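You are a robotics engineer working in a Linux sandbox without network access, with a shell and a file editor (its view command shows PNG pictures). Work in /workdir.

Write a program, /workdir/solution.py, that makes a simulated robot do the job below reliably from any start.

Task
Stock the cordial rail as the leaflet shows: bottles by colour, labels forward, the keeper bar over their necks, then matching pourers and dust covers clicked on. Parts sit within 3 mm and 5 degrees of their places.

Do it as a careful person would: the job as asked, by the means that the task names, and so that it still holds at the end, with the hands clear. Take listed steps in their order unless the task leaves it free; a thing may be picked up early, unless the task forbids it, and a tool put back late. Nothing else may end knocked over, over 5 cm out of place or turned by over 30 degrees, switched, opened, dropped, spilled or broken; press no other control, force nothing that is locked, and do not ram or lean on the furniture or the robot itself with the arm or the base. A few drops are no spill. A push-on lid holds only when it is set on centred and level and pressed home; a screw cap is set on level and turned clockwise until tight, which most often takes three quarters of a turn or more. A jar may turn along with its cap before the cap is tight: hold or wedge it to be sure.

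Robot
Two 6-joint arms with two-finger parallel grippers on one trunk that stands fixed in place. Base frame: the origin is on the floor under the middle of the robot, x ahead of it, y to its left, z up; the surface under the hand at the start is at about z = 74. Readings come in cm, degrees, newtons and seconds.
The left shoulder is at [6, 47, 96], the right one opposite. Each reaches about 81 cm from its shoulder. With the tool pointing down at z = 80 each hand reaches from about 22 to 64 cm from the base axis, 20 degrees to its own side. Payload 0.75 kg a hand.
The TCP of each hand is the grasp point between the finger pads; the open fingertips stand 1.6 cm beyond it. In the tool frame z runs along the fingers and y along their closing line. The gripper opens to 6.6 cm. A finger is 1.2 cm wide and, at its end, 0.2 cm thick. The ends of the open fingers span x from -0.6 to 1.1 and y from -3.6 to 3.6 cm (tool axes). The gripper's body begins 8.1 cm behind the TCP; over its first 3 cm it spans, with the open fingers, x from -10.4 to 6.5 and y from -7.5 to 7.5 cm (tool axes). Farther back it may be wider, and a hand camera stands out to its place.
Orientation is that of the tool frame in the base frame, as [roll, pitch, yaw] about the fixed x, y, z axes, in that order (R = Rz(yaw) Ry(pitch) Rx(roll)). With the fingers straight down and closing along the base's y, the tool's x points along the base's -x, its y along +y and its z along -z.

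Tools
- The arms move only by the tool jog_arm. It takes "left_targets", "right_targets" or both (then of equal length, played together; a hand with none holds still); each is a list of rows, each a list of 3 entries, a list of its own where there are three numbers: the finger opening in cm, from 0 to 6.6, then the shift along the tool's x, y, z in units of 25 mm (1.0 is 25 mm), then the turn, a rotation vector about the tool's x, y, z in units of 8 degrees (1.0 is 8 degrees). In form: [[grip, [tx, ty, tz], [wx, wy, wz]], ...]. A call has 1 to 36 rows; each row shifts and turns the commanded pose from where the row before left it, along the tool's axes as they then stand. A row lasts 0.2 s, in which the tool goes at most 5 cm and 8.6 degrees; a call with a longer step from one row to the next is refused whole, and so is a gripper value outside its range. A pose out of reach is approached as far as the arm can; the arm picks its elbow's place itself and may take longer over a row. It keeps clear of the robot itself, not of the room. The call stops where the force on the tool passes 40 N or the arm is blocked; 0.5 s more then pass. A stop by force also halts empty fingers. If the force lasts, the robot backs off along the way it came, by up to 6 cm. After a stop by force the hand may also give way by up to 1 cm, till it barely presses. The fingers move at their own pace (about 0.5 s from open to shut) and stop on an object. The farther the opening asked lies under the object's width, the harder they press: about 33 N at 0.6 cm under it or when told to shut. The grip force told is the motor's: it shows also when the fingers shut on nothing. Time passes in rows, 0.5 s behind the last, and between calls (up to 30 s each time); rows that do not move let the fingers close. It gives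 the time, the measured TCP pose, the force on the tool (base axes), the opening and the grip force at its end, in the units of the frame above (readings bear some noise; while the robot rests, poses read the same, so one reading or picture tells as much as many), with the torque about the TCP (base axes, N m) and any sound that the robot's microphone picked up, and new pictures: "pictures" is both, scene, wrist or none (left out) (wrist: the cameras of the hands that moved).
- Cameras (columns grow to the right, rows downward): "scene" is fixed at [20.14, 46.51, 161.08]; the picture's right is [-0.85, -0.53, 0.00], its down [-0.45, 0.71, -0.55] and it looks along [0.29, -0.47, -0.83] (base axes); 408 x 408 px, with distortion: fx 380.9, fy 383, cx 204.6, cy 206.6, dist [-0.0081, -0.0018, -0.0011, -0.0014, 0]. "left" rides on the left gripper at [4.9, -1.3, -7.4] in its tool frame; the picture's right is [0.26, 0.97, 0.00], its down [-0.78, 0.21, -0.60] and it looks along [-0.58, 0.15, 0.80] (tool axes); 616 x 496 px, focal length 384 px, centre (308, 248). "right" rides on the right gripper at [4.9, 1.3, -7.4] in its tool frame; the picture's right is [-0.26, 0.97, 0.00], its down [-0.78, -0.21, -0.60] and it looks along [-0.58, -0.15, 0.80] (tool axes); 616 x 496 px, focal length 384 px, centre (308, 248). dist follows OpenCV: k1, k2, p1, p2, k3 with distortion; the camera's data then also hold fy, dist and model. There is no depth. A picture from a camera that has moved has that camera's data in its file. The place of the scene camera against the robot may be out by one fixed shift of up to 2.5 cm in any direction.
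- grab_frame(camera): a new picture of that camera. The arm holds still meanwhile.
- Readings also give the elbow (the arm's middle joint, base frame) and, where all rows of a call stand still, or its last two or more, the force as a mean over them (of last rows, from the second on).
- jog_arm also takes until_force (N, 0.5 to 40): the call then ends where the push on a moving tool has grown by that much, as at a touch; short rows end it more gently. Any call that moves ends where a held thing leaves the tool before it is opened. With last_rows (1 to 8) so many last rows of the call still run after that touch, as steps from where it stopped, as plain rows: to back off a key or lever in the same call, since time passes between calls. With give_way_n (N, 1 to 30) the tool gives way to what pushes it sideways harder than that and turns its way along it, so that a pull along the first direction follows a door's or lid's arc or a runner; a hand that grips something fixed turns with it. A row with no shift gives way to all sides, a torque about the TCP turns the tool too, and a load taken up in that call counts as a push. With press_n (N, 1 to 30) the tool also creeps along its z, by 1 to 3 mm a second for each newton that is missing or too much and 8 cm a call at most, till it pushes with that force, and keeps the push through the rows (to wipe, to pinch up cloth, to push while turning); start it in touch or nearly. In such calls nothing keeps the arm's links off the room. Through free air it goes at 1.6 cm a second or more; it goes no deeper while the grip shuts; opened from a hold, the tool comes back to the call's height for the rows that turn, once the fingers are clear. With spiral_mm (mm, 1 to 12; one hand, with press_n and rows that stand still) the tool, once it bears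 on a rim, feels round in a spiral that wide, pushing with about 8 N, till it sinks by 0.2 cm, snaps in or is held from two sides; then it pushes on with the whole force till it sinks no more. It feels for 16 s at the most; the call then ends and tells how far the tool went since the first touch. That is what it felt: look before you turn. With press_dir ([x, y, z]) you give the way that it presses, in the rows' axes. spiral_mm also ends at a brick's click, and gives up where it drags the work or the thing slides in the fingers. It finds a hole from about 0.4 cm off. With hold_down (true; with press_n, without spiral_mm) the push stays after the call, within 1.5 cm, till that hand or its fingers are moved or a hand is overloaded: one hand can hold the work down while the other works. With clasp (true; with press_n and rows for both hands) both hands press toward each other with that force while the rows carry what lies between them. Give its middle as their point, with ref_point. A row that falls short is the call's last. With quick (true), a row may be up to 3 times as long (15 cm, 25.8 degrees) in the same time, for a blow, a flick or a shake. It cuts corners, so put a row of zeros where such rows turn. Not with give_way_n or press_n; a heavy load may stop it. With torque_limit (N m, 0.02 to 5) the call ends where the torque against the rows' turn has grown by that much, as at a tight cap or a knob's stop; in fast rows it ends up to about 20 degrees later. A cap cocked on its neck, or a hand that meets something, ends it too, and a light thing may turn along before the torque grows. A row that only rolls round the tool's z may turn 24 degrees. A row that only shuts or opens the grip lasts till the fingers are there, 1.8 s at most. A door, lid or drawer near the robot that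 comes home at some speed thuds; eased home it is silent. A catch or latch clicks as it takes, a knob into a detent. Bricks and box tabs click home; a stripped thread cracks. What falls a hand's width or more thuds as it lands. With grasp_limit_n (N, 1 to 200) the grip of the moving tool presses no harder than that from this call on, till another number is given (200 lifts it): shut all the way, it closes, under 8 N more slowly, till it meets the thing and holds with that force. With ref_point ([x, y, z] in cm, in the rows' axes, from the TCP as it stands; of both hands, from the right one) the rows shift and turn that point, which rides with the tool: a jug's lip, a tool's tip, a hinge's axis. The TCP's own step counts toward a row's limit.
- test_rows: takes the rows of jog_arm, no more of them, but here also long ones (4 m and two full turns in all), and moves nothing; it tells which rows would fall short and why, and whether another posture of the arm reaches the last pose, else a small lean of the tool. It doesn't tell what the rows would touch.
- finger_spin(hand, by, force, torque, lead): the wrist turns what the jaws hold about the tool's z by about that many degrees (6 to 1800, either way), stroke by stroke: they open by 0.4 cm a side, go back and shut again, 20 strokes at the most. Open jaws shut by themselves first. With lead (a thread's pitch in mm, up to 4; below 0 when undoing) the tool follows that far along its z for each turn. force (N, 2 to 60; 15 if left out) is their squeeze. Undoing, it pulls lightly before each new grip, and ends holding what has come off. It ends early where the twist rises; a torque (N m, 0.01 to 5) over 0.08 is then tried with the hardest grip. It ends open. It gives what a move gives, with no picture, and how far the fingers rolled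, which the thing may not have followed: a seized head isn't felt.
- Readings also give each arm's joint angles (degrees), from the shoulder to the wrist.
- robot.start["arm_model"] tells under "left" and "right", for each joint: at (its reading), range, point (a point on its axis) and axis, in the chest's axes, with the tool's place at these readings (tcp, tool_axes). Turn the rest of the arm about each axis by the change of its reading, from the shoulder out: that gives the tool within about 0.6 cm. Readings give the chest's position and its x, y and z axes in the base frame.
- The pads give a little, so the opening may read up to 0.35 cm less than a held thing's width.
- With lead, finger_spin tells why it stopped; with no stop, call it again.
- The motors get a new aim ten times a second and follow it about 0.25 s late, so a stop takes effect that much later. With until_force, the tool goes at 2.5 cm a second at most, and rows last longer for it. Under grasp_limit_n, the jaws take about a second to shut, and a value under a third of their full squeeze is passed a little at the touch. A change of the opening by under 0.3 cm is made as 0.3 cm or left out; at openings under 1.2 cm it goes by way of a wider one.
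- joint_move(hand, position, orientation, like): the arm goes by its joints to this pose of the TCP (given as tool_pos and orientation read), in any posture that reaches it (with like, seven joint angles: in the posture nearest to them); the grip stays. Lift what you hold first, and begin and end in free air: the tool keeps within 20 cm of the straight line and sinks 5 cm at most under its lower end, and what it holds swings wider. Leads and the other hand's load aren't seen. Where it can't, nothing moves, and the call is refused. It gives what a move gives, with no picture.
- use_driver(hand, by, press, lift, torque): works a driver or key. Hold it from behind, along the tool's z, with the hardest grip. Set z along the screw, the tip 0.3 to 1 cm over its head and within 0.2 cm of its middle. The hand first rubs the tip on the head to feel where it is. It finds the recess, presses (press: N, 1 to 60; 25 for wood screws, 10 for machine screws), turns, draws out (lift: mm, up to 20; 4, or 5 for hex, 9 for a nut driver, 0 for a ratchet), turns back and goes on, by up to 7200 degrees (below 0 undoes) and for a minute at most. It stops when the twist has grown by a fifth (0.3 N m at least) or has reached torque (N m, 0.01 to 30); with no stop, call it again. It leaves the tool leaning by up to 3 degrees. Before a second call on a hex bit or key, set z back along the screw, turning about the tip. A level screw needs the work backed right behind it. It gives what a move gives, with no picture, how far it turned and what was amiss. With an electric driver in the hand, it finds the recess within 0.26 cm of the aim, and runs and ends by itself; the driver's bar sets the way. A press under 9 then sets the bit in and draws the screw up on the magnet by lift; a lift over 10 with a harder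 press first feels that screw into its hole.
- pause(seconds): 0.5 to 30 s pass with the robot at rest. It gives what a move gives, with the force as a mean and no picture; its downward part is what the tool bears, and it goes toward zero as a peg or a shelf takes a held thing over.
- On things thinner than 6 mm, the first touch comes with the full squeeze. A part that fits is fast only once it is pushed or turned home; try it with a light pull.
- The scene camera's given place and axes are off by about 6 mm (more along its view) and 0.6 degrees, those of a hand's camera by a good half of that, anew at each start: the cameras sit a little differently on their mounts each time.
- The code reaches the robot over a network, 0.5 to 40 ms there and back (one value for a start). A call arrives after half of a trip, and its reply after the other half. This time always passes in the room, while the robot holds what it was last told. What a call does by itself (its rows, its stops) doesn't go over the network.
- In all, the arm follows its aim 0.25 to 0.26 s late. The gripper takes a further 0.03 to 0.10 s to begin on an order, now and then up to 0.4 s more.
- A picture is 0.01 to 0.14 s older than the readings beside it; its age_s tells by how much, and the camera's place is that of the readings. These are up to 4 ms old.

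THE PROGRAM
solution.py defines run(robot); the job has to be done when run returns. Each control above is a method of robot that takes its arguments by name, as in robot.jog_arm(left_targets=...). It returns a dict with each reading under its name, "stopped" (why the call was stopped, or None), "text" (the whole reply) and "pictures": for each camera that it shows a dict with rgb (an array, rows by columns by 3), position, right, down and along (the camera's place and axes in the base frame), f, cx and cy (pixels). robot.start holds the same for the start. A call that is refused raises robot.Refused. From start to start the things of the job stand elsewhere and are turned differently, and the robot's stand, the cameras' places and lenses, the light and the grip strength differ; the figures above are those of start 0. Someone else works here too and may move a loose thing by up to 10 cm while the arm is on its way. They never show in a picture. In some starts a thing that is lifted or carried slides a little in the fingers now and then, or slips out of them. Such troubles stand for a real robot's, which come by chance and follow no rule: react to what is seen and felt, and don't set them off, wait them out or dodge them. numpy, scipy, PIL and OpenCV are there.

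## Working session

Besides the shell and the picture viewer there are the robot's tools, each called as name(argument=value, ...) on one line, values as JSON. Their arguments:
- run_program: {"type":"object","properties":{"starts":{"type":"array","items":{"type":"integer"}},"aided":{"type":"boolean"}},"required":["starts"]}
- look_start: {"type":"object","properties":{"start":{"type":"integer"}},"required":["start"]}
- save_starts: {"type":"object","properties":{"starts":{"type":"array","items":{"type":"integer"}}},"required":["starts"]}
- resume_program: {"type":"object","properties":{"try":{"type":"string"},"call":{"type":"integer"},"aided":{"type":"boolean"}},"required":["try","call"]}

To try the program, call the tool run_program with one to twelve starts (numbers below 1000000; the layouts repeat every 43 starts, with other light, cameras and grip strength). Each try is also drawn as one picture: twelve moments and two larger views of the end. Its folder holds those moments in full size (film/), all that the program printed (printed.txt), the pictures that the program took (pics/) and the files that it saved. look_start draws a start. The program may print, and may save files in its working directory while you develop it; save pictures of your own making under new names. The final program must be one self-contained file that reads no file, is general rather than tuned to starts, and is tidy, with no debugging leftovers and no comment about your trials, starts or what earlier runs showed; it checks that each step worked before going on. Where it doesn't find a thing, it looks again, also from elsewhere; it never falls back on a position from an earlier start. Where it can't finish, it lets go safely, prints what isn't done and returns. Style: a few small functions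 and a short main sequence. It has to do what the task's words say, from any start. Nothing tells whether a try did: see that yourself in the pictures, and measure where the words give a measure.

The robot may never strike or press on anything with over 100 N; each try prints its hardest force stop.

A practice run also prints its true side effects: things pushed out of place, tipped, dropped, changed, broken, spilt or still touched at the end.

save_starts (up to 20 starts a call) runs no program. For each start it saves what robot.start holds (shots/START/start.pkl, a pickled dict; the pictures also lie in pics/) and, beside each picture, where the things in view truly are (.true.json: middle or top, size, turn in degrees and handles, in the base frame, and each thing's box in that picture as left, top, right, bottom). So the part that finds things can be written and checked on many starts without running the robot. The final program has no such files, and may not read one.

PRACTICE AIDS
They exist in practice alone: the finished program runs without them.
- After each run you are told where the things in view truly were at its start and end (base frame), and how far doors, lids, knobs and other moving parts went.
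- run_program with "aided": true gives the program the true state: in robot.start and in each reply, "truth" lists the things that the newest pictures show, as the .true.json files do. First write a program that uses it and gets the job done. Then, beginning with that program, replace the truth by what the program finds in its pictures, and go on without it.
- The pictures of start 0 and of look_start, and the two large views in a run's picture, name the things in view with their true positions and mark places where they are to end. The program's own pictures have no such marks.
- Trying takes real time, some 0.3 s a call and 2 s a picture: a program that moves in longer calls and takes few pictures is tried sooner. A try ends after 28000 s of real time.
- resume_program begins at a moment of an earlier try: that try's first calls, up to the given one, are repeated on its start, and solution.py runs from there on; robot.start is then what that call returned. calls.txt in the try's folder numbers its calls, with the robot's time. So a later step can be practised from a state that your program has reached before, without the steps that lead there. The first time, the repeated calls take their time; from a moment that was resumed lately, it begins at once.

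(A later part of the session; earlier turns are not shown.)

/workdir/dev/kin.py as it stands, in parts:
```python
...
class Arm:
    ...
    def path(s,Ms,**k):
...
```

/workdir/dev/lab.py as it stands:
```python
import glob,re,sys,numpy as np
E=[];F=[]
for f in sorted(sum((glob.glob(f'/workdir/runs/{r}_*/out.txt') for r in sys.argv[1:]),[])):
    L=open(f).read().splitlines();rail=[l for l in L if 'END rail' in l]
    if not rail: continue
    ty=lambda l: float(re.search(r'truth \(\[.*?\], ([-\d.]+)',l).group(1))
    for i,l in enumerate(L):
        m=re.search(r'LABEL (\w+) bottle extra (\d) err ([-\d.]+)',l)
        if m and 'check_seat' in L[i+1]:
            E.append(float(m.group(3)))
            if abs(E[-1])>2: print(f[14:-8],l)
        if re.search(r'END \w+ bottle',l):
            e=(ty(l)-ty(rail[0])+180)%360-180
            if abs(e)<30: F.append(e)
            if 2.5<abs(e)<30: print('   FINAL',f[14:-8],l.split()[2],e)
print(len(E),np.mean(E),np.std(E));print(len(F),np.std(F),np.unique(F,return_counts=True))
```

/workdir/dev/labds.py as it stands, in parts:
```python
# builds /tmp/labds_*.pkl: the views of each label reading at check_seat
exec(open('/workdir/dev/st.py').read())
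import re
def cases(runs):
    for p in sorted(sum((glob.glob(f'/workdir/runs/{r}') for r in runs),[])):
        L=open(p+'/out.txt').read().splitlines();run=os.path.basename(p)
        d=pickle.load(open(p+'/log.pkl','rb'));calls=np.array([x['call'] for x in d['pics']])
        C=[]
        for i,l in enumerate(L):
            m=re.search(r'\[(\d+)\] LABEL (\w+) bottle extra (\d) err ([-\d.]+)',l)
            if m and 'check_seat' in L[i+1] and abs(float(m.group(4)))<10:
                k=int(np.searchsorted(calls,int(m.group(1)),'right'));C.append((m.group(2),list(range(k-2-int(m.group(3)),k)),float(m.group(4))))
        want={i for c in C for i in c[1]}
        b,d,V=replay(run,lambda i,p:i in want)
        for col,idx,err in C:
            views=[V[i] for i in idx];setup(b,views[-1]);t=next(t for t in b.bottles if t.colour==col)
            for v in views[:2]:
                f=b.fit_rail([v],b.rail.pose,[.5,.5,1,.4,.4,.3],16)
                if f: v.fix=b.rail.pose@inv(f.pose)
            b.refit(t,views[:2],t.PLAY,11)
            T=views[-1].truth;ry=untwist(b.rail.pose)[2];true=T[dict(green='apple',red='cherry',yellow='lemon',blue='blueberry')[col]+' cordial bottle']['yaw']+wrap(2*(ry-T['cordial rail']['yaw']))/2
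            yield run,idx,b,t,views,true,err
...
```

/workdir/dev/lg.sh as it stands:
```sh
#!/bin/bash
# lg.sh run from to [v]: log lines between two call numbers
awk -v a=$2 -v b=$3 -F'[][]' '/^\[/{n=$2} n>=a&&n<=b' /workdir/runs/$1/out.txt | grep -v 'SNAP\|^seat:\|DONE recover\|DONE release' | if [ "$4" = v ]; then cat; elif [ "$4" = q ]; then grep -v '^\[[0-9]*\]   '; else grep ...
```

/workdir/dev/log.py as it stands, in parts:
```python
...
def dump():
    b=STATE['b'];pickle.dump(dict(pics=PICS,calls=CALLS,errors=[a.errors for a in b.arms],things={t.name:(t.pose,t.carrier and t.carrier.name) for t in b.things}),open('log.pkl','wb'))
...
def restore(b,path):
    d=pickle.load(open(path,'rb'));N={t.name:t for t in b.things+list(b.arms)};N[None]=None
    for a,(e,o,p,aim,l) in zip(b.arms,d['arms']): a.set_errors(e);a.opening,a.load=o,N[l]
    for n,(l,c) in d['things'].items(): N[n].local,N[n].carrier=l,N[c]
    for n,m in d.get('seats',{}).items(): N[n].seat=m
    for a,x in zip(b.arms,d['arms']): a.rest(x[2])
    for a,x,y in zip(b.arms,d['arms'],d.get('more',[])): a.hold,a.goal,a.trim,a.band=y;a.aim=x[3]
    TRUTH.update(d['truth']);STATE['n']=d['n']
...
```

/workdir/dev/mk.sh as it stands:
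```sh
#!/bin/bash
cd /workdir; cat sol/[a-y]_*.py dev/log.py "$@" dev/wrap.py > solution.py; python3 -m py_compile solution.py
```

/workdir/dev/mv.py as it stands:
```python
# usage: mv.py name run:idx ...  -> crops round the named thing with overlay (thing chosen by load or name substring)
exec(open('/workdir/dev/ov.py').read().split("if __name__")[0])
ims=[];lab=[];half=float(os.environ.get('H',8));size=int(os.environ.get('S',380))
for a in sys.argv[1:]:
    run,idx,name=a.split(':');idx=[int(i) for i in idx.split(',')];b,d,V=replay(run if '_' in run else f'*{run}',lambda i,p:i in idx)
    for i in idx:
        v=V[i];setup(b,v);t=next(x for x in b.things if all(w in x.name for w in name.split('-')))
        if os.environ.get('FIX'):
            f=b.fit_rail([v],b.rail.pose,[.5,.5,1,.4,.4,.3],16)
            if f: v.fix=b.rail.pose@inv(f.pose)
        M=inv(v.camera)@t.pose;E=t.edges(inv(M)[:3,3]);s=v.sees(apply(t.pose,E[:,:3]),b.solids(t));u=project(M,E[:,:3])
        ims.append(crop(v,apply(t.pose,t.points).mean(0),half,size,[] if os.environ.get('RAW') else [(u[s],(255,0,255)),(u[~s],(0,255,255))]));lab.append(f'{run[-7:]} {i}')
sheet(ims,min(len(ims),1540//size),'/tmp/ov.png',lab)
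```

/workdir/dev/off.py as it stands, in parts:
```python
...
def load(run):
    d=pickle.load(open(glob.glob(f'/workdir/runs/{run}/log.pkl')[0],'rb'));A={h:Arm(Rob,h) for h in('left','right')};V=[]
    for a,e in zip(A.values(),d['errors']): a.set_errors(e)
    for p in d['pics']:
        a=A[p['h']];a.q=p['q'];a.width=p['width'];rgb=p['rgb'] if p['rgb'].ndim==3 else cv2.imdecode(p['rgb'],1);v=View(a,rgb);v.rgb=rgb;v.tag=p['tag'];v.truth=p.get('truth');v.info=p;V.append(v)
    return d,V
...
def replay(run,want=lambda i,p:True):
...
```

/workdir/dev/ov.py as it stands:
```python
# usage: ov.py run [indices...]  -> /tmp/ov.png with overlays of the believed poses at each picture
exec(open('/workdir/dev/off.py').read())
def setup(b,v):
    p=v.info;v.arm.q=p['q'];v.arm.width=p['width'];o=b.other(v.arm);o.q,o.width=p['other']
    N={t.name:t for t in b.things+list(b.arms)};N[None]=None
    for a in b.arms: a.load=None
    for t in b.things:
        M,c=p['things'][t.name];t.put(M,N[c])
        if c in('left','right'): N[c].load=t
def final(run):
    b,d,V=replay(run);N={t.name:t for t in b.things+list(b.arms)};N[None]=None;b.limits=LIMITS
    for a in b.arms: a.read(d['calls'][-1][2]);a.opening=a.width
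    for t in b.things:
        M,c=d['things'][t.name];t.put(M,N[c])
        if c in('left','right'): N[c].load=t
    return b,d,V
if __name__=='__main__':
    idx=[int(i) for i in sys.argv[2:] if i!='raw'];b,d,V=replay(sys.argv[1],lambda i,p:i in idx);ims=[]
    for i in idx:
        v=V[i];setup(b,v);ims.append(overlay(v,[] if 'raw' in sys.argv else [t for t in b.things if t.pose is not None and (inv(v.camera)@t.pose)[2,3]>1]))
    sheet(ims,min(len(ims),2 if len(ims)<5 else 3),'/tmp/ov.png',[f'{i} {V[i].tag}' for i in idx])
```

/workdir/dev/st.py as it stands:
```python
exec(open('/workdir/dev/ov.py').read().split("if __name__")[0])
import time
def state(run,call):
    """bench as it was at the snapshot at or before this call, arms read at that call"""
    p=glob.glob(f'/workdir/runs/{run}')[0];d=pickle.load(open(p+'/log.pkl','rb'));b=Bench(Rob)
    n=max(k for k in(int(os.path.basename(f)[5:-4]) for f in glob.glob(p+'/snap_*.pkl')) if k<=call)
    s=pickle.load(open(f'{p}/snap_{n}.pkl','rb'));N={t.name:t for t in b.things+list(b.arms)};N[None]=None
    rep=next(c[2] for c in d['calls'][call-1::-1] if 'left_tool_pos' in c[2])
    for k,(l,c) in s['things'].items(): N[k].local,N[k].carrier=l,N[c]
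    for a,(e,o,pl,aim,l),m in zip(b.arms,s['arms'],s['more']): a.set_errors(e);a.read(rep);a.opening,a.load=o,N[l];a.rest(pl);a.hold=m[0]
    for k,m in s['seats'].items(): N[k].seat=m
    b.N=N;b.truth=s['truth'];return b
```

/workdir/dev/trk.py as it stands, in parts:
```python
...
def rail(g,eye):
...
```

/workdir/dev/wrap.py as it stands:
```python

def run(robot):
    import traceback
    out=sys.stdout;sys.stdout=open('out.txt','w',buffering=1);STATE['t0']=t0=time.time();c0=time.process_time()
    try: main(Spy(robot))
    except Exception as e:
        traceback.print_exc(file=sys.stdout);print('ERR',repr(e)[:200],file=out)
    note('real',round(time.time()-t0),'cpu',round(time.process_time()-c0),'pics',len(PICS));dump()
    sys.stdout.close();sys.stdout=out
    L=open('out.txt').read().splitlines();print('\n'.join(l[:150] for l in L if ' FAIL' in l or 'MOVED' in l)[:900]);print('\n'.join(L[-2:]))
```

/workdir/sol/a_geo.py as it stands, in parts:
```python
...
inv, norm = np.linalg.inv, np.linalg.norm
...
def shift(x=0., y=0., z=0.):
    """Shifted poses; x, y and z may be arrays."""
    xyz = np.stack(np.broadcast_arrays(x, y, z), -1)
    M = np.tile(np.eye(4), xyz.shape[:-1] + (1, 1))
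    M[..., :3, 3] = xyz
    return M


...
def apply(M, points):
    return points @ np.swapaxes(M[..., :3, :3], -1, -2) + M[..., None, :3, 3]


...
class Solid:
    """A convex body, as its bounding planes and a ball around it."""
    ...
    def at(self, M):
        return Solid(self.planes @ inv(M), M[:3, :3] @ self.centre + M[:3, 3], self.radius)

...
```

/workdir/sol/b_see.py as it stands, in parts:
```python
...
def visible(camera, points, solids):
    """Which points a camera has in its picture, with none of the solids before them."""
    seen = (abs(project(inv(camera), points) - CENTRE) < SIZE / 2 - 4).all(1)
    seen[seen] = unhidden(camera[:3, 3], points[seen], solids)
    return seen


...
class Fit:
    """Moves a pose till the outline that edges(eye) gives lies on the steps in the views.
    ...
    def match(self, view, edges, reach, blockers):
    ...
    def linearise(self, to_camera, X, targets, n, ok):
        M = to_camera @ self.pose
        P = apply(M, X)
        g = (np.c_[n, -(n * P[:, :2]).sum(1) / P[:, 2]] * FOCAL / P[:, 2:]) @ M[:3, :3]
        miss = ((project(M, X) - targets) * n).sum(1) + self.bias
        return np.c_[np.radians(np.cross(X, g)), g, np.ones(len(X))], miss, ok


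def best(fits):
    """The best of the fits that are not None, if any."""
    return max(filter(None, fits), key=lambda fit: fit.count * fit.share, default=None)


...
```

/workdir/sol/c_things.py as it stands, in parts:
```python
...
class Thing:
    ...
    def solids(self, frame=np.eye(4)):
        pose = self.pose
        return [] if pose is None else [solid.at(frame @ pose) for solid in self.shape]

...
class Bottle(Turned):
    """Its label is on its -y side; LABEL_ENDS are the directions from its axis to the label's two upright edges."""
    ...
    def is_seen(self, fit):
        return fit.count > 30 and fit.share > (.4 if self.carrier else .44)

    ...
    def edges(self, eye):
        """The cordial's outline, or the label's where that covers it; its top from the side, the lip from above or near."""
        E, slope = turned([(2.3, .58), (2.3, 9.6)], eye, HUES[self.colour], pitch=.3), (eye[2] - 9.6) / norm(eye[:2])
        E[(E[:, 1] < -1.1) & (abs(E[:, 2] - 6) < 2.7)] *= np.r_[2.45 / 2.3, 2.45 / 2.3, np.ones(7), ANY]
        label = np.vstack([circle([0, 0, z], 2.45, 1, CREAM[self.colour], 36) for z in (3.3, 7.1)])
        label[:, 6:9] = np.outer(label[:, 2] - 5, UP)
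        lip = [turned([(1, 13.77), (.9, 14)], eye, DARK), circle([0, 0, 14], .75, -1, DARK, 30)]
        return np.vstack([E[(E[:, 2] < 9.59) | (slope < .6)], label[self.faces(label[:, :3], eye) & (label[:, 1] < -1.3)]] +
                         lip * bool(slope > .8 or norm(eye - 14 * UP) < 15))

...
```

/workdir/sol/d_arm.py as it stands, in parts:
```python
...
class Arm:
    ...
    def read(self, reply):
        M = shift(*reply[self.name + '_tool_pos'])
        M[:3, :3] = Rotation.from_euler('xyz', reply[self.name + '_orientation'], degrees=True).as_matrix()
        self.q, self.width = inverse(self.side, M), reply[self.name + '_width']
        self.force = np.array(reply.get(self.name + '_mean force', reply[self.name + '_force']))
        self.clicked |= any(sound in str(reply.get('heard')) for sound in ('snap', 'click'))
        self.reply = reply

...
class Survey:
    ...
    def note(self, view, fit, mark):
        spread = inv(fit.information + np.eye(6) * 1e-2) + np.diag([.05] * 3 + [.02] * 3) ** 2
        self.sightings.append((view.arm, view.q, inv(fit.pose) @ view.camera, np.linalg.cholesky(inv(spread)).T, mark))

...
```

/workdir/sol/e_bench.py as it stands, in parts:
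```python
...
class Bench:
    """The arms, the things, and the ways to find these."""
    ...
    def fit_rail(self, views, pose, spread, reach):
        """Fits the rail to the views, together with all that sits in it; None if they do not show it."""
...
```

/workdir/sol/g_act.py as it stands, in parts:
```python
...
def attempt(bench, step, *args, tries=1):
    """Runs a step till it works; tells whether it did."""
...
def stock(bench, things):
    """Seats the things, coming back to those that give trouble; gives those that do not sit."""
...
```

View /tmp/ov.png

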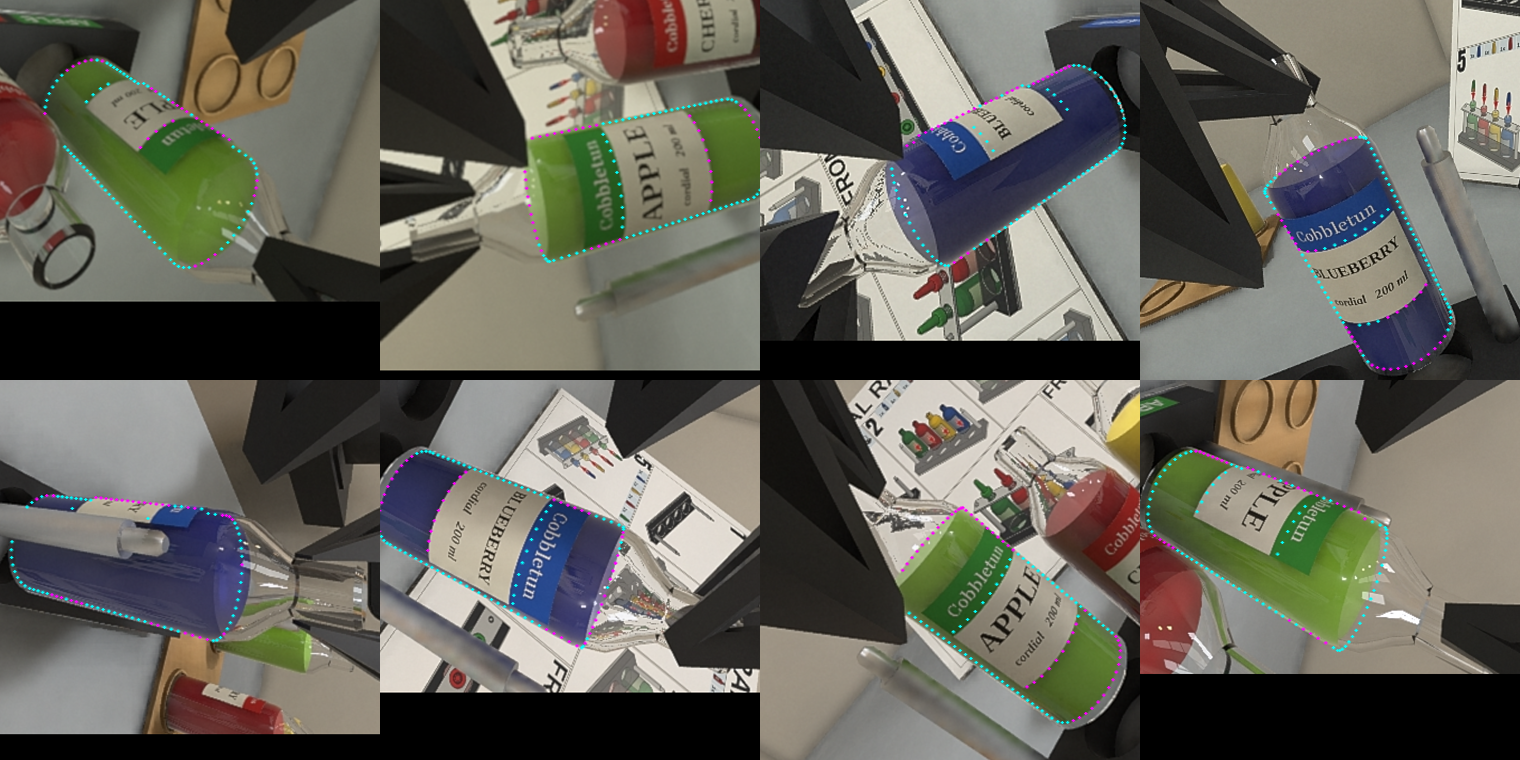

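```bash
cd /workdir; cat > /tmp/t4.py <<'E'
exec(open('/workdir/dev/st.py').read())
import collections
out=[]
for p in sorted(sum((glob.glob(f'/workdir/runs/{r}') for r in sys.argv[2:]),[])):
    run=os.path.basename(p);d=pickle.load(open(p+'/log.pkl','rb'));P=d['pics']
    pairs=[(i,i+1) for i in range(len(P)-1) if P[i]['tag']=='aim'==P[i+1]['tag'] and P[i-1]['tag']!='aim' and any(c in('left','right') and 'bottle' in n for n,(M,c) in P[i]['things'].items())]
    b,d,V=replay(run,lambda i,p:any(i in q for q in pairs))
    for idx in pairs:
        vs=[V[i] for i in idx];setup(b,vs[-1]);t=next(x for x in b.bottles if x.carrier in b.arms)
        for v in vs:
            f=b.fit_rail([v],b.rail.pose,[.5,.5,1,.4,.4,.3],16)
            if f: v.fix=b.rail.pose@inv(f.pose)
        out.append((run,idx,t.colour,t.pose,t.carrier.pose,b.solids(t),[(v.image.astype(np.float16),v.camera,[f.at(v.tool) for f in v.fingers]+v.blockers) for v in vs],vs[-1].truth))
out=[(*o[:5],[(s.planes,s.centre,s.radius) for s in o[5]],[(a,c,[(s.planes,s.centre,s.radius) for s in S]) for a,c,S in o[6]],o[7]) for o in out]
pickle.dump(out,open(sys.argv[1],'wb'));print(len(out))
E
(python3 /tmp/t4.py /tmp/hb_a.pkl '038_*' & python3 /tmp/t4.py /tmp/hb_b.pkl '040_*' & wait)
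cat > /tmp/hb.py <<'E'
exec(open('/workdir/dev/st.py').read())
import collections
class V0:
    def __init__(s,im,cam,S): s.image=im.astype(np.float32);s.camera=cam;s.S=[Solid(*x) for x in S]
    def sees(s,p,bl=()): return visible(s.camera,p,s.S+list(bl))
D=pickle.load(open('/tmp/hb_a.pkl','rb'))+pickle.load(open('/tmp/hb_b.pkl','rb'))
b=Bench(Rob);B={t.colour:t for t in b.bottles}
def fits():
    for run,idx,col,pose,tool,S,vs,T in D:
        t=B[col];vs=[V0(*v) for v in vs];S=[Solid(*x) for x in S]
        f=best(Fit(vs,t.edges,shift(z=-drop)@pose,[3,3,.1,.4,.4,.4],16,S) for drop in(0,.7))
        yield run,idx,t,vs,S,f,pose
if __name__=='__main__':
    R=collections.defaultdict(list);SH=[]
    for run,idx,t,vs,S,f,pose in fits():
        SH.append(f.share)
        for v in vs:
            tc,X,tg,n,ok=f.match(v,t.edges,7,S);J,miss,ok=f.linearise(tc,X,tg,n,ok);dist=norm(apply(tc@f.pose,X),axis=1);m=-(miss-f.bias)*dist/384
            r=norm(X[:,:2],axis=1);z=X[:,2]
            cls=np.select([z>13,(r>2.4)&(abs(z-3.3)<.001),(r>2.4)&(abs(z-Bottle.LABEL[1] if hasattr(Bottle,'LABEL') else z-7.1)<.001),r>2.4,z>9.59,z<.6],['lip','labbot','labtop','labside','top','bottom'],'side')
            for c in set(cls):
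                k=cls==c
                if (k&ok).sum()>3: R[c,t.colour].append((np.median(m[k&ok]),ok[k].mean(),k.sum()))
    for k in sorted(R): A=np.array(R[k]);print(k[0],k[1],len(A),np.percentile(A[:,0],[10,25,50,75,90]).round(2),'ok',A[:,1].mean().round(2),'n',A[:,2].mean().round())
    print(np.percentile(SH,[0,5,10,25,50,75]))
E
python3 /tmp/hb.py
```

```text
64
65
bottom blue 72 [-0.15 -0.07 -0.01  0.    0.04] ok 0.7 n 17.0
bottom green 69 [-0.06 -0.01  0.    0.03  0.06] ok 0.8 n 17.0
bottom red 58 [-0.14 -0.06  0.    0.03  0.08] ok 0.9 n 17.0
bottom yellow 56 [-0.1  -0.04  0.01  0.03  0.07] ok 0.89 n 18.0
labbot blue 34 [-0.2  -0.12 -0.02 -0.   -0.  ] ok 0.98 n 8.0
labbot green 43 [-0.15 -0.11 -0.08 -0.01  0.  ] ok 1.0 n 8.0
labbot red 36 [-0.18 -0.11 -0.05  0.    0.01] ok 1.0 n 8.0
labbot yellow 35 [-0.15 -0.11 -0.04 -0.    0.01] ok 1.0 n 7.0
labside blue 51 [-0.04 -0.02 -0.01 -0.    0.01] ok 0.99 n 19.0
labside green 44 [-0.04 -0.02 -0.01  0.    0.02] ok 0.99 n 18.0
labside red 35 [-0.03 -0.01 -0.    0.01  0.03] ok 0.98 n 19.0
labside yellow 42 [-0.01 -0.01 -0.    0.01  0.04] ok 0.99 n 19.0
labtop blue 36 [-0.2  -0.16 -0.08  0.01  0.13] ok 0.98 n 8.0
labtop green 44 [-0.19 -0.14 -0.04 -0.    0.  ] ok 1.0 n 8.0
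labtop red 37 [-0.19 -0.15 -0.08 -0.01  0.02] ok 0.99 n 8.0
labtop yellow 34 [-0.16 -0.14 -0.11 -0.01  0.  ] ok 1.0 n 8.0
side blue 74 [-0.03 -0.02 -0.    0.    0.03] ok 0.56 n 45.0
side green 69 [-0.    0.    0.02  0.03  0.05] ok 0.64 n 47.0
side red 58 [0.   0.01 0.03 0.03 0.05] ok 0.85 n 47.0
side yellow 56 [0.   0.02 0.03 0.04 0.05] ok 0.86 n 45.0
top blue 74 [-0.1  -0.05 -0.01  0.06  0.16] ok 0.86 n 21.0
top green 69 [-0.12 -0.04  0.    0.07  0.15] ok 0.93 n 20.0
top red 58 [-0.08 -0.03  0.01  0.07  0.15] ok 0.95 n 20.0
top yellow 55 [-0.09 -0.03  0.01  0.05  0.14] ok 0.98 n 20.0
[0.27 0.39 0.47 0.54 0.62 0.71]
```

```bash
cd /workdir; sed -i 's/for z in (3.3, 7.1)\])/for z in (3.38, 7.)])/' sol/c_things.py; sed -i 's/abs(z-3.3)<.001/abs(z-3.38)<.001/; s/z-7.1)/z-7.)/' /tmp/hb.py; python3 /tmp/hb.py | grep -v labside
```

```text
bottom blue 72 [-0.13 -0.05 -0.01  0.    0.04] ok 0.7 n 17.0
bottom green 69 [-0.05 -0.    0.    0.04  0.11] ok 0.8 n 17.0
bottom red 58 [-0.14 -0.04 -0.    0.03  0.12] ok 0.9 n 17.0
bottom yellow 56 [-0.12 -0.01  0.    0.03  0.08] ok 0.89 n 18.0
labbot blue 35 [-0.12 -0.01  0.01  0.02  0.03] ok 0.99 n 7.0
labbot green 44 [-0.06 -0.01  0.01  0.02  0.03] ok 1.0 n 8.0
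labbot red 36 [-0.1  -0.    0.01  0.03  0.15] ok 0.99 n 8.0
labbot yellow 35 [-0.1   0.    0.01  0.04  0.09] ok 1.0 n 7.0
labtop blue 35 [-0.03 -0.    0.    0.01  0.18] ok 1.0 n 8.0
labtop green 43 [-0.04 -0.01  0.01  0.03  0.09] ok 1.0 n 8.0
labtop red 37 [-0.15 -0.01  0.    0.04  0.18] ok 0.98 n 8.0
labtop yellow 34 [-0.08 -0.01  0.    0.04  0.13] ok 1.0 n 8.0
side blue 74 [-0.03 -0.01 -0.    0.02  0.05] ok 0.55 n 45.0
side green 69 [-0.    0.    0.03  0.04  0.06] ok 0.63 n 47.0
side red 58 [0.   0.02 0.03 0.03 0.06] ok 0.84 n 46.0
side yellow 56 [0.   0.03 0.03 0.04 0.05] ok 0.86 n 45.0
top blue 74 [-0.14 -0.05 -0.    0.06  0.16] ok 0.85 n 21.0
top green 69 [-0.17 -0.06  0.01  0.04  0.11] ok 0.93 n 20.0
top red 58 [-0.16 -0.03 -0.    0.06  0.14] ok 0.95 n 20.0
top yellow 55 [-0.16 -0.01  0.01  0.06  0.16] ok 0.98 n 20.0
[0.27 0.4  0.49 0.56 0.65 0.72]
```

```bash
cd /workdir; sed -i 's/for z in (3.38, 7.)\])/for z in (3.37, 7.)])/; s/fit.share > (.4 if self.carrier else .44)/fit.share > (.3 if self.carrier else .44)/' sol/c_things.py; W=200 bash dev/lg.sh 040_start34 1112 1160 v | head -50;  W=200 bash dev/lg.sh 040_start34 1160 1210 | head -30
```

```text
[1113] right grip 1 moved [-0. -0.11 0.] F [3. 4. -4.] w 6.6 miss [0.34 0.12 -0.26] [-0. -0.12 0.04] 
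[1117] fit blue dust cover 145 0.93 turn [0.13 0.09 0.09] move [0. -0. -0.01] pic 159
[1117] fit blue dust cover 145 0.93 turn [-0.01 -0.01 -0.] move [-0. 0. 0.] pic 159
[1117] DONE locate blue dust cover [55.11 -25.88 75.46] yaw -43.7 tilt 92.9 truth ([54.5, -25.6, 75.5], 41.0, 93) t 2129
[1117] ROUTE blue dust cover 6.9 right w 1.47 3.07 3.07 tilt 7 cam over at [-1.14 -0.1 2.01] -> tilt 88 cam under at [-1.14 -0.1 2.01] cpu 1.4
[1118] right grip 1 moved [0.03 0.02 0.04] F [6. 1. -3.] w 3.09 miss [-0.09 -0.28 -0.02] [0.03 0.02 0.04] 
[1120] fit blue dust cover 78 1.0 turn [-1.92 -1.27 0.12] move [-0.03 0.1 -0.07] pic 160
[1124] right line_up 4 moved [-0.31 -0.06 -2.55] F [-4. -2. 1.] w 3.09 miss [-0.11 0.33 -0.23] [-0.08 -0.02 -0.2] 
[1125] fit blue dust cover 75 0.96 turn [-0.61 -0.41 -0.07] move [-0.03 0.03 0.04] pic 161
[1129] right line_up 4 moved [0.04 0.04 -0.36] F [-0. 1. 2.] w 3.09 miss [-0.18 -0.13 -0.19] [0.01 0.05 0.02] 
[1130] right slide 1 moved [0.15 -0.24 -1.55] F [-2. -0. 11.] w 3.03 miss [-0.09 -0.55 -0.06] [0.13 0.19 0.84] 
[1132] right grip 1 moved [0.05 0.04 -0.01] F [4. 2. -1.] w 3.09 miss [-0.06 -0.07 -0.4] [0. -0.01 -0.02] 
[1133] right slide 1 moved [-0.1 0.2 0.61] F [3. 1. -4.] w 3.09 miss [-0.17 0.22 -0.28] [-0.08 0.07 -0.1] 
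[1134] right slide 1 moved [-0.01 0.05 1.52] F [0. 0. -4.] w 3.09 miss [-0.19 0.2 -0.44] [-0.06 -0.11 -0.06] 
[1135] right slide 1 moved [0.01 0.46 2.83] F [0. -1. -4.] w 3.09 miss [-0.25 0.17 -0.2] [0.02 -0.1 0.] 
[1135] FAIL pick the fingers missed the blue dust cover
[1136] right grip 1 moved [0.22 0.2 0.45] F [9. 4. -2.] w 6.6 miss [0.31 -0.63 0.33] [0.24 0.1 0.45] 
[1140] fit blue dust cover 134 0.86 turn [0.1 0.07 0.03] move [0. -0. -0.] pic 163
[1140] fit blue dust cover 134 0.86 turn [0.02 0.01 0.] move [0. -0. -0.] pic 163
[1140] DONE locate blue dust cover [55.11 -25.76 75.36] yaw -46.8 tilt 93.9 truth ([54.5, -25.6, 75.5], 41.0, 93) t 2157
[1140] ROUTE blue dust cover 12.6 right w 1.56 3.16 2.76 tilt 12 cam over at [-0.99 0.02 0.18] -> tilt 79 cam under at [1.06 -0.01 3.55] PASSED cpu 1.4
[1141] right grip 1 moved [-0.11 -0.01 0.01] F [4. 1. -3.] w 3.21 miss [-0.11 0.16 -0.01] [-0.11 -0.01 0.01] 
[1143] fit blue dust cover 78 1.0 turn [-0.66 -0.42 0.32] move [-0.17 -0.18 -0.01] pic 164
[1147] right line_up 4 moved [-0.18 0.21 -1.86] F [2. -0. 2.] w 3.21 miss [0.2 -0.61 -0.07] [0.12 0.06 0.31] 
[1148] fit blue dust cover 78 1.0 turn [-0.23 -0.15 0.11] move [-0.03 -0.01 0.03] pic 165
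[1150] right line_up 2 moved [-0.21 0.01 -0.86] F [1. -0. 2.] w 3.21 miss [0.05 0.09 0.09] [-0. -0.04 0.] 
[1151] right slide 1 moved [0.15 0.41 -1.86] F [0. -0. 7.] w 3.18 miss [0.46 -0.6 0.01] [0.34 -0.05 0.5] 
[1153] right grip 1 moved [-0.01 -0.01 0.01] F [-2. -0. -1.] w 3.18 miss [0. 0. 0.] [-0.01 -0. 0.] 
[1154] right slide 1 moved [0.08 -0.16 0.54] F [6. 2. -3.] w 3.21 miss [0.07 0.06 -0.12] [0.02 -0.04 -0.15] 
[1155] right slide 1 moved [-0.11 -0.23 1.42] F [0. 0. -4.] w 3.21 miss [-0.03 0.5 -0.01] [-0.2 0.01 -0.2] 
[1156] right slide 1 moved [0.35 -0.53 2.93] F [2. 1. -4.] w 3.21 miss [-0.19 0.31 -0.07] [-0.06 -0.02 -0.02] 
[1156] FAIL pick the fingers missed the blue dust cover
[1157] right grip 1 moved [0.14 -0.06 0.24] F [5. 1. -3.] w 6.6 miss [-0.34 -0.17 -0.04] [0.08 -0.08 0.21] 
[1161] DONE locate blue dust cover [55.15 -25.88 75.42] yaw -42.3 tilt 92.7 truth ([54.4, -25.7, 75.5], 41.0, 93) t 2183
[1161] ROUTE blue dust cover 11.4 right w 1.49 2.49 3.09 tilt 17 cam over at [-1.03 -0.06 2.06] -> tilt 76 cam under at [-1.03 -0.06 2.06] cpu 1.3
[1177] FAIL pick the fingers missed the blue dust cover
[1183] DONE locate blue dust cover [55.16 -25.86 75.51] yaw -46.8 tilt 93.9 truth ([54.4, -25.7, 75.5], 41.0, 93) t 2211
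[1183] ROUTE blue dust cover 10.5 right w 1.4 2.4 3.0 tilt 3 cam under at [-1.1 0.02 2.66] -> tilt 96 cam under at [-1.1 0.02 2.66] cpu 1.2
[1186] fit blue dust cover 78 1.0 turn [-1.74 -1.15 -0.06] move [-0.1 0.07 -0.04] pic 172
[1204] DONE pick blue dust cover [54.86 -25.95 78.62] yaw -56.3 tilt 96.2 truth ([54.3, -25.7, 78.7], 42.0, 93) t 2234
[1207] DONE carry blue dust cover [58.64 -4.57 96.48] yaw 18.9 tilt 0.4 truth ([58.1, -4.4, 96.5], -143.0, 2) t 2246
```

```bash
cd /workdir; W=200 bash dev/lg.sh 040_start33 845 866 v | head -30
```

```text
[845] fit red dust cover 143 0.93 turn [0.14 0.23 0.23] move [0.01 0.01 -0.01] pic 127
[845] fit red dust cover 141 0.92 turn [0.05 0.09 0.09] move [0. 0. -0.] pic 127
[845] fit blue dust cover 126 0.98 turn [0.09 -0.05 -0.] move [-0. -0. 0.] pic 127
[845] DONE locate red dust cover [49.62 -26.18 75.42] yaw 170.2 tilt 88.6 truth ([49.6, -25.3, 75.5], 65.0, 93) t 1656
[845] ROUTE red dust cover 15.5 right w 1.42 1.92 0.0 tilt 14 cam over at [-1.03 0. 1.73] -> DETOUR cpu 1.4
[846] right grip 1 moved [0.04 -0.01 0.1] F [-6. -0. 1.] w 1.94 miss [0.11 0.07 0.12] [0.04 -0.01 0.1] 
[848] fit red dust cover 74 0.99 turn [-0.96 -1.61 -3.68] move [-0.21 -0.11 -0.01] pic 128
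[852] right line_up 4 moved [-0.81 0.4 -2.14] F [2. 1. 2.] w 1.94 miss [0.15 0.02 -0.07] [-0.08 0.11 -0.09] 
[853] fit red dust cover 63 0.94 turn [0.22 0.34 -0.34] move [0.02 -0.02 0.02] pic 129
[857] right line_up 4 moved [0.04 -0.1 -0.33] F [-0. -0. 2.] w 1.94 miss [-0.02 -0.1 0.01] [0.03 -0.03 0.14] 
[858] right slide 1 moved [-0.12 0.12 -1.83] F [1. -1. 8.] w 1.9 miss [0.23 -0.55 -0.08] [0.35 -0.2 0.65] 
[860] right grip 1 moved [-0.04 -0.02 0.03] F [-3. -1. -1.] w 1.94 miss [-0.1 0.2 0.04] [-0.08 -0.07 0.04] 
[861] right slide 1 moved [0.17 0.01 0.67] F [1. 1. -2.] w 1.94 miss [-0.12 0.04 -0.05] [-0.04 0.02 0.02] 
[862] right slide 1 moved [0.31 -0.27 1.42] F [-1. -1. -4.] w 1.94 miss [-0.15 0.12 -0.1] [0.01 -0.06 -0.02] 
[863] right slide 1 moved [0.55 -0.32 2.67] F [-1. -0. -3.] w 1.94 miss [-0.14 -0.12 0.15] [0.07 -0.04 -0.08] 
[863] FAIL pick the fingers missed the red dust cover
[864] right grip 1 moved [0.07 -0.03 0.28] F [0. 0. -3.] w 6.6 miss [0.07 -0.16 -0.12] [0.13 -0.07 0.2] 
```

```bash
cd /workdir; H=6 python3 dev/mv.py 040_start34:158,161,165,173:blue-cover 040_start33:126,127,128,129:red-cover; python3 - <<'E'
exec(open('/workdir/dev/st.py').read())
for run,i,nm in(('040_start34',161,'blue dust cover'),('040_start33',129,'red dust cover')):
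    b,d,V=replay(run,lambda k,p:k==i);setup(b,V[i]);t=next(x for x in b.things if x.name==nm)
    print(apply(inv(b.board.pose)@t.pose,np.array([[0,0,0],[0,0,4.15]])),(inv(b.board.pose)@V[i].tool).round(2))
E
```

```text
[[ 5.16 -5.34  1.5 ]
 [ 2.87 -1.9   1.12]] [[ 0.55 -0.84  0.    3.96]
 [-0.83 -0.54 -0.15 -3.11]
 [ 0.13  0.08 -0.99  5.21]
 [ 0.    0.    0.    1.  ]]
[[10.84 -4.49  1.35]
 [ 7.33 -2.27  1.32]] [[-0.82  0.54 -0.18  9.84]
 [ 0.52  0.84  0.11 -3.78]
 [ 0.21 -0.   -0.98  5.21]
 [ 0.    0.    0.    1.  ]]
```

View /tmp/ov.png

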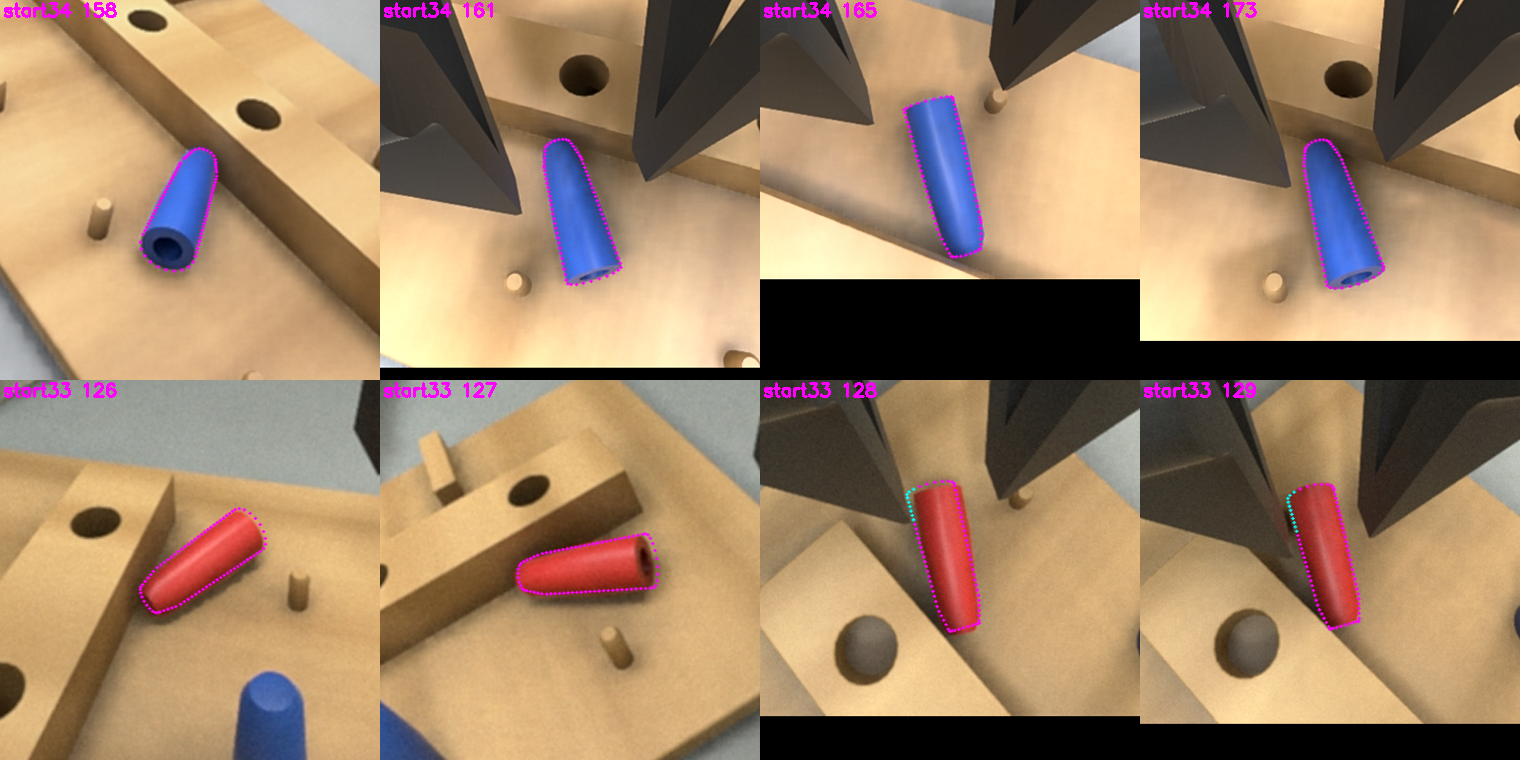

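```bash
cd /workdir; W=170 bash dev/lg.sh 040_start25 145 165 | head -14; W=170 bash dev/lg.sh 040_start25 355 385 | head -20; cat > dev/t_res.py <<'E'
def main(robot):
    b=Bench(robot);restore(b,'/workdir/runs/040_start35/snap_520.pkl')
    note('LEFT',[t.name for t in stock(b,[b.bar])]);attempt(b,free_hands)
E
bash dev/mk.sh dev/trace.py dev/t_res.py
```

```text
[148] anchor 112 0.64 [0.13 0.13 0.04 -0.09 0.08 0.06] cam [49.8 23. 89.8]
[148] anchor 91 0.55 [-1. -0.13 -0.14 -0.15 -0.09 0.17] cam [31.97 5.95 90.29]
[148] fit blue bottle 74 0.47 turn [1.25 0.52 0.] move [-0.07 0.29 0.09] pic 39
[148] LABEL blue bottle extra 0 err -0.3
[148] DONE check_seat blue bottle [49.54 3.43 81.9] yaw -36.9 tilt 0.0 truth ([49.4, 3.4, 81.8], -37.0, 0) miss [0. 0. 0. 0. -0. 0.] t 460
[152] LABEL yellow bottle extra 0 err -0.9
[152] DONE locate yellow bottle [42.74 45.25 81.89] yaw -69.8 tilt 0.0 truth ([42.4, 45.2, 81.8], -69.0, 0) t 467
[152] ROUTE yellow bottle 0.4 left w 2.0 3.6 3.6 tilt 14 cam under at [0.17 -0.04 13.6] -> tilt 14 cam under at [0.17 -0.04 13.6] cpu 0.3
[156] fit yellow bottle NONE 48 0.41 pic 42
[156] FAIL pick the yellow bottle is not where it was
[163] LABEL yellow bottle extra 1 err -0.4
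[163] DONE locate yellow bottle [42.76 45.26 81.84] yaw -69.3 tilt 0.2 truth ([42.4, 45.2, 81.8], -69.0, 0) t 491
[163] ROUTE yellow bottle 0.5 left w 2.0 3.6 3.6 tilt 13 cam over at [-0.3 0.27 13.46] -> tilt 13 cam over at [-0.3 0.27 13.46] cpu 0.3
[355] DONE insert green bottle [34.61 14.62 81.65] yaw -36.8 tilt 0.2 truth ([34.4, 14.4, 81.8], -36.0, 1) t 780
[366] anchor NONE cam [52.47 16.95 89.31]
[366] anchor NONE cam [39.67 31.2 89.07]
[369] anchor 452 0.74 [0.21 -0.07 -0.07 0.04 0.04 -0.03] cam [21.01 4.82 108.46]
[369] FAIL check_seat the rail is not where it was
[373] anchor 112 0.49 [0.44 0.28 -0.25 0.01 0.02 0.02] cam [46.06 28.89 88.97]
[373] anchor 116 0.51 [-0.03 0.28 -0.13 -0.02 0.03 0.07] cam [22.91 30.28 91.14]
[373] fit green bottle 77 0.58 turn [-0.21 -0.44 -0.] move [0.12 -0.03 0.25] pic 72
[380] LABEL green bottle extra 3 err 0.1
[380] DONE check_seat green bottle [34.66 14.59 81.9] yaw -36.9 tilt 0.0 truth ([34.5, 14.5, 81.8], -36.0, 0) miss [0. 0. 0. -0. 0. 0.] t 829
[384] DONE locate keeper bar [41.37 -9.82 76.17] yaw -1.0 tilt 0.3 truth ([41.0, -9.7, 76.2], -1.0, 0) t 837
[384] ROUTE keeper bar 7.2 right w 3.8 5.4 5.0 tilt 27 cam over at [-1.01 -0. 0.66] -> tilt 30 cam under at [4.94 -0. 0.92] PASSED cpu 1.3
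```

resume_program(try="040_start35", call=520, aided=true)

```text
start 35: the program ran to its end; ended at 1042 s after 97 calls; force stops 0; side effects: none; picture: runs/041_start35/film.png
truly, at the start (base frame, cm): cordial rail middle [51.9, 9.1, 81.1], turned 29.0 degrees; keeper bar middle [52.4, -15.0, 76.2], turned -4.0 degrees; apple cordial bottle middle [42.7, 36.7, 81.8], turned -62.0 degrees; cherry cordial bottle middle [54.6, 33.5, 81.8], turned -62.0 degrees; lemon cordial bottle middle [50.6, 40.9, 81.8], turned -62.0 degrees; blueberry cordial bottle middle [46.7, 29.3, 81.8], turned -62.0 degrees; green pourer middle [54.8, -21.7, 78.3], turned -94.0 degrees; green dust cover middle [44.1, -25.3, 75.5], turned 151.0 degrees; red pourer middle [36.7, -23.6, 75.8], turned -128.0 degrees; red dust cover middle [57.9, -29.6, 75.5], turned -104.0 degrees; yellow pourer middle [61.4, -26.1, 76.1], turned -116.0 degrees; yellow dust cover middle [48.4, -27.4, 76.9], turned -94.0 degrees; blue pourer middle [48.9, -21.2, 78.3], turned -94.0 degrees; blue dust cover middle [54.4, -27.9, 76.9], turned -94.0 degrees; bottle board middle [48.7, 35.1, 74.6], turned -62.0 degrees; sugar tin middle [58.5, -51.0, 74.9], turned -90.0 degrees
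truly, at the end (base frame, cm): cordial rail middle [51.9, 9.1, 81.1], turned 29.0 degrees; keeper bar middle [51.8, 9.1, 87.0], turned -151.0 degrees; apple cordial bottle middle [43.8, 4.4, 81.8], turned 29.0 degrees; cherry cordial bottle middle [49.1, 7.5, 81.8], turned 30.0 degrees; lemon cordial bottle middle [54.5, 10.5, 81.8], turned 29.0 degrees; blueberry cordial bottle middle [59.9, 13.5, 81.8], turned 33.0 degrees; green pourer middle [54.8, -21.7, 78.3], turned -94.0 degrees; green dust cover middle [44.1, -25.3, 75.5], turned 151.0 degrees; red pourer middle [36.7, -23.6, 75.8], turned -128.0 degrees; red dust cover middle [57.6, -29.6, 75.5], turned 177.0 degrees; yellow pourer middle [61.4, -26.1, 76.1], turned -116.0 degrees; yellow dust cover middle [48.4, -27.4, 76.9], turned -94.0 degrees; blue pourer middle [48.9, -21.2, 78.3], turned -94.0 degrees; blue dust cover middle [54.4, -27.9, 76.9], turned -94.0 degrees; bottle board middle [48.6, 35.1, 74.6], turned -62.0 degrees; sugar tin middle [58.5, -51.0, 74.9], turned -90.0 degrees

[616] LEFT []
[617] real 188 cpu 11 pics 18
```

```bash
cd /workdir; W=170 bash dev/lg.sh 041_start35 520 620 q | head -20; grep -h 'blue bottle' runs/040_start35/out.txt | grep 'DONE\|LABEL\|END' | cut -c1-150; python3 dev/lab.py 037 038 040
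```

```text
[531] DONE locate keeper bar [52.95 -8.49 74.18] yaw 1.0 tilt 0.8 truth ([52.8, -8.8, 74.2], 1.0, 0) t 25
[531] ROUTE keeper bar 13.7 right w 3.8 5.4 5.0 tilt 4 cam over at [-3.08 -0. 1.83] -> tilt 38 cam over at [5.56 0. 0.54] PASSED cpu 1.4
[551] DONE pick keeper bar [53.08 -8.53 77.7] yaw 1.0 tilt 0.6 truth ([53.0, -8.9, 77.8], 1.0, 0) t 48
[571] DONE hand_over keeper bar [33.48 -8.76 99.64] yaw 94.0 tilt 3.0 truth ([33.3, -9.0, 99.6], 94.0, 1) t 84
[574] DONE carry keeper bar [51.9 9.38 90.14] yaw -150.6 tilt 0.2 truth ([51.8, 9.1, 89.9], -151.0, 4) t 97
[589] DONE aim keeper bar [51.88 9.44 89.61] yaw -150.9 tilt 0.4 truth ([51.8, 9.1, 89.5], -152.0, 1) t 126
[605] DONE insert keeper bar [51.91 9.34 87.29] yaw -150.9 tilt 0.7 truth ([51.8, 9.0, 87.1], -151.0, 0) t 171
[616] DONE check_seat keeper bar [51.91 9.45 87.05] yaw -150.7 tilt 0.0 truth ([51.8, 9.1, 87.0], -151.0, 0) miss [0. 0. 0. -0. 0. 0.] t 186
[616] LEFT []
[617] real 188 cpu 11 pics 18
[70] LABEL blue bottle extra 0 err 0.9
[70] DONE locate blue bottle [46.51 29.53 81.71] yaw -60.8 tilt 0.7 truth ([46.7, 29.3, 81.8], -62.0, 0) t 358
[92] DONE pick blue bottle [46.48 29.44 96.33] yaw -61.0 tilt 0.6 truth ([46.6, 29.3, 96.2], -62.0, 1) t 385
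[107] DONE carry blue bottle [59.98 13.94 86.49] yaw 29.4 tilt 0.1 truth ([59.8, 13.6, 86.5], 29.0, 1) t 416
[131] DONE aim blue bottle [60.   13.99 84.45] yaw 29.5 tilt 0.1 truth ([60.0, 13.7, 84.4], 29.0, 1) t 469
[145] DONE insert blue bottle [60.05 13.82 81.81] yaw 29.4 tilt 0.3 truth ([60.0, 13.5, 81.8], 29.0, 1) t 484
[150] DONE release blue bottle [60.05 13.82 81.81] yaw 29.4 tilt 0.3 truth ([60.0, 13.5, 81.8], 29.0, 0) t 489
[159] LABEL blue bottle extra 1 err -3.0
[168] LABEL blue bottle extra 2 err -2.1
[168] DONE locate blue bottle [59.96 13.89 81.89] yaw 27.3 tilt 0.0 truth ([60.0, 13.5, 81.8], 29.0, 0) t 526
[189] DONE pick blue bottle [60.18 13.89 96.84] yaw 27.8 tilt 1.1 truth ([60.1, 13.6, 96.9], 29.0, 0) t 551
[204] DONE carry blue bottle [60.03 13.94 86.66] yaw 29.4 tilt 0.1 truth ([60.0, 13.6, 86.7], 31.0, 1) t 575
[219] DONE aim blue bottle [60.06 13.95 84.5 ] yaw 29.5 tilt 0.3 truth ([60.2, 13.5, 84.8], 33.0, 0) t 608
[233] DONE insert blue bottle [60.03 13.86 81.53] yaw 29.1 tilt 0.4 truth ([60.0, 13.4, 81.8], 32.0, 1) t 621
[238] DONE release blue bottle [60.03 13.86 81.53] yaw 29.1 tilt 0.4 truth ([59.9, 13.5, 81.8], 33.0, 0) t 626
[249] LABEL blue bottle extra 2 err -1.7
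[249] DONE check_seat blue bottle [60.02 14.   81.9 ] yaw 29.3 tilt 0.0 truth ([59.9, 13.5, 81.8], 33.0, 0) miss [0. 0. 0. 0. 0. 0.] t 647
[1010] END blue bottle [60.02 14.   81.9 ] yaw 29.3 tilt 0.0 truth ([59.9, 13.5, 81.8], 33.0, 0)
037_start13 [665] LABEL red bottle extra 2 err -2.2
   FINAL 037_start13 red 3.0
   FINAL 037_start24 green 3.0
037_start3 [410] LABEL blue bottle extra 0 err 51.1
   FINAL 037_start5 green -4.0
   FINAL 037_start7 red 3.0
   FINAL 037_start8 blue 3.0
037_start9 [294] LABEL red bottle extra 3 err -17.8
038_start14 [325] LABEL red bottle extra 1 err -2.4
   FINAL 038_start16 blue -3.0
   FINAL 038_start19 yellow 3.0
038_start22 [397] LABEL green bottle extra 1 err -2.3
040_start29 [183] LABEL green bottle extra 0 err -3.0
040_start29 [403] LABEL yellow bottle extra 0 err -2.8
   FINAL 040_start29 yellow 5.0
040_start30 [222] LABEL yellow bottle extra 0 err 2.6
040_start31 [488] LABEL green bottle extra 3 err -4.0
040_start35 [159] LABEL blue bottle extra 1 err -3.0
   FINAL 040_start35 blue 4.0
183 0.08797814207650274 4.125737921684961
142 1.3425424219484479 (array([-4., -3., -2., -1.,  0.,  1.,  2.,  3.,  4.,  5.]), array([ 1,  1,  9, 33, 44, 36, 11,  5,  1,  1]))
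```

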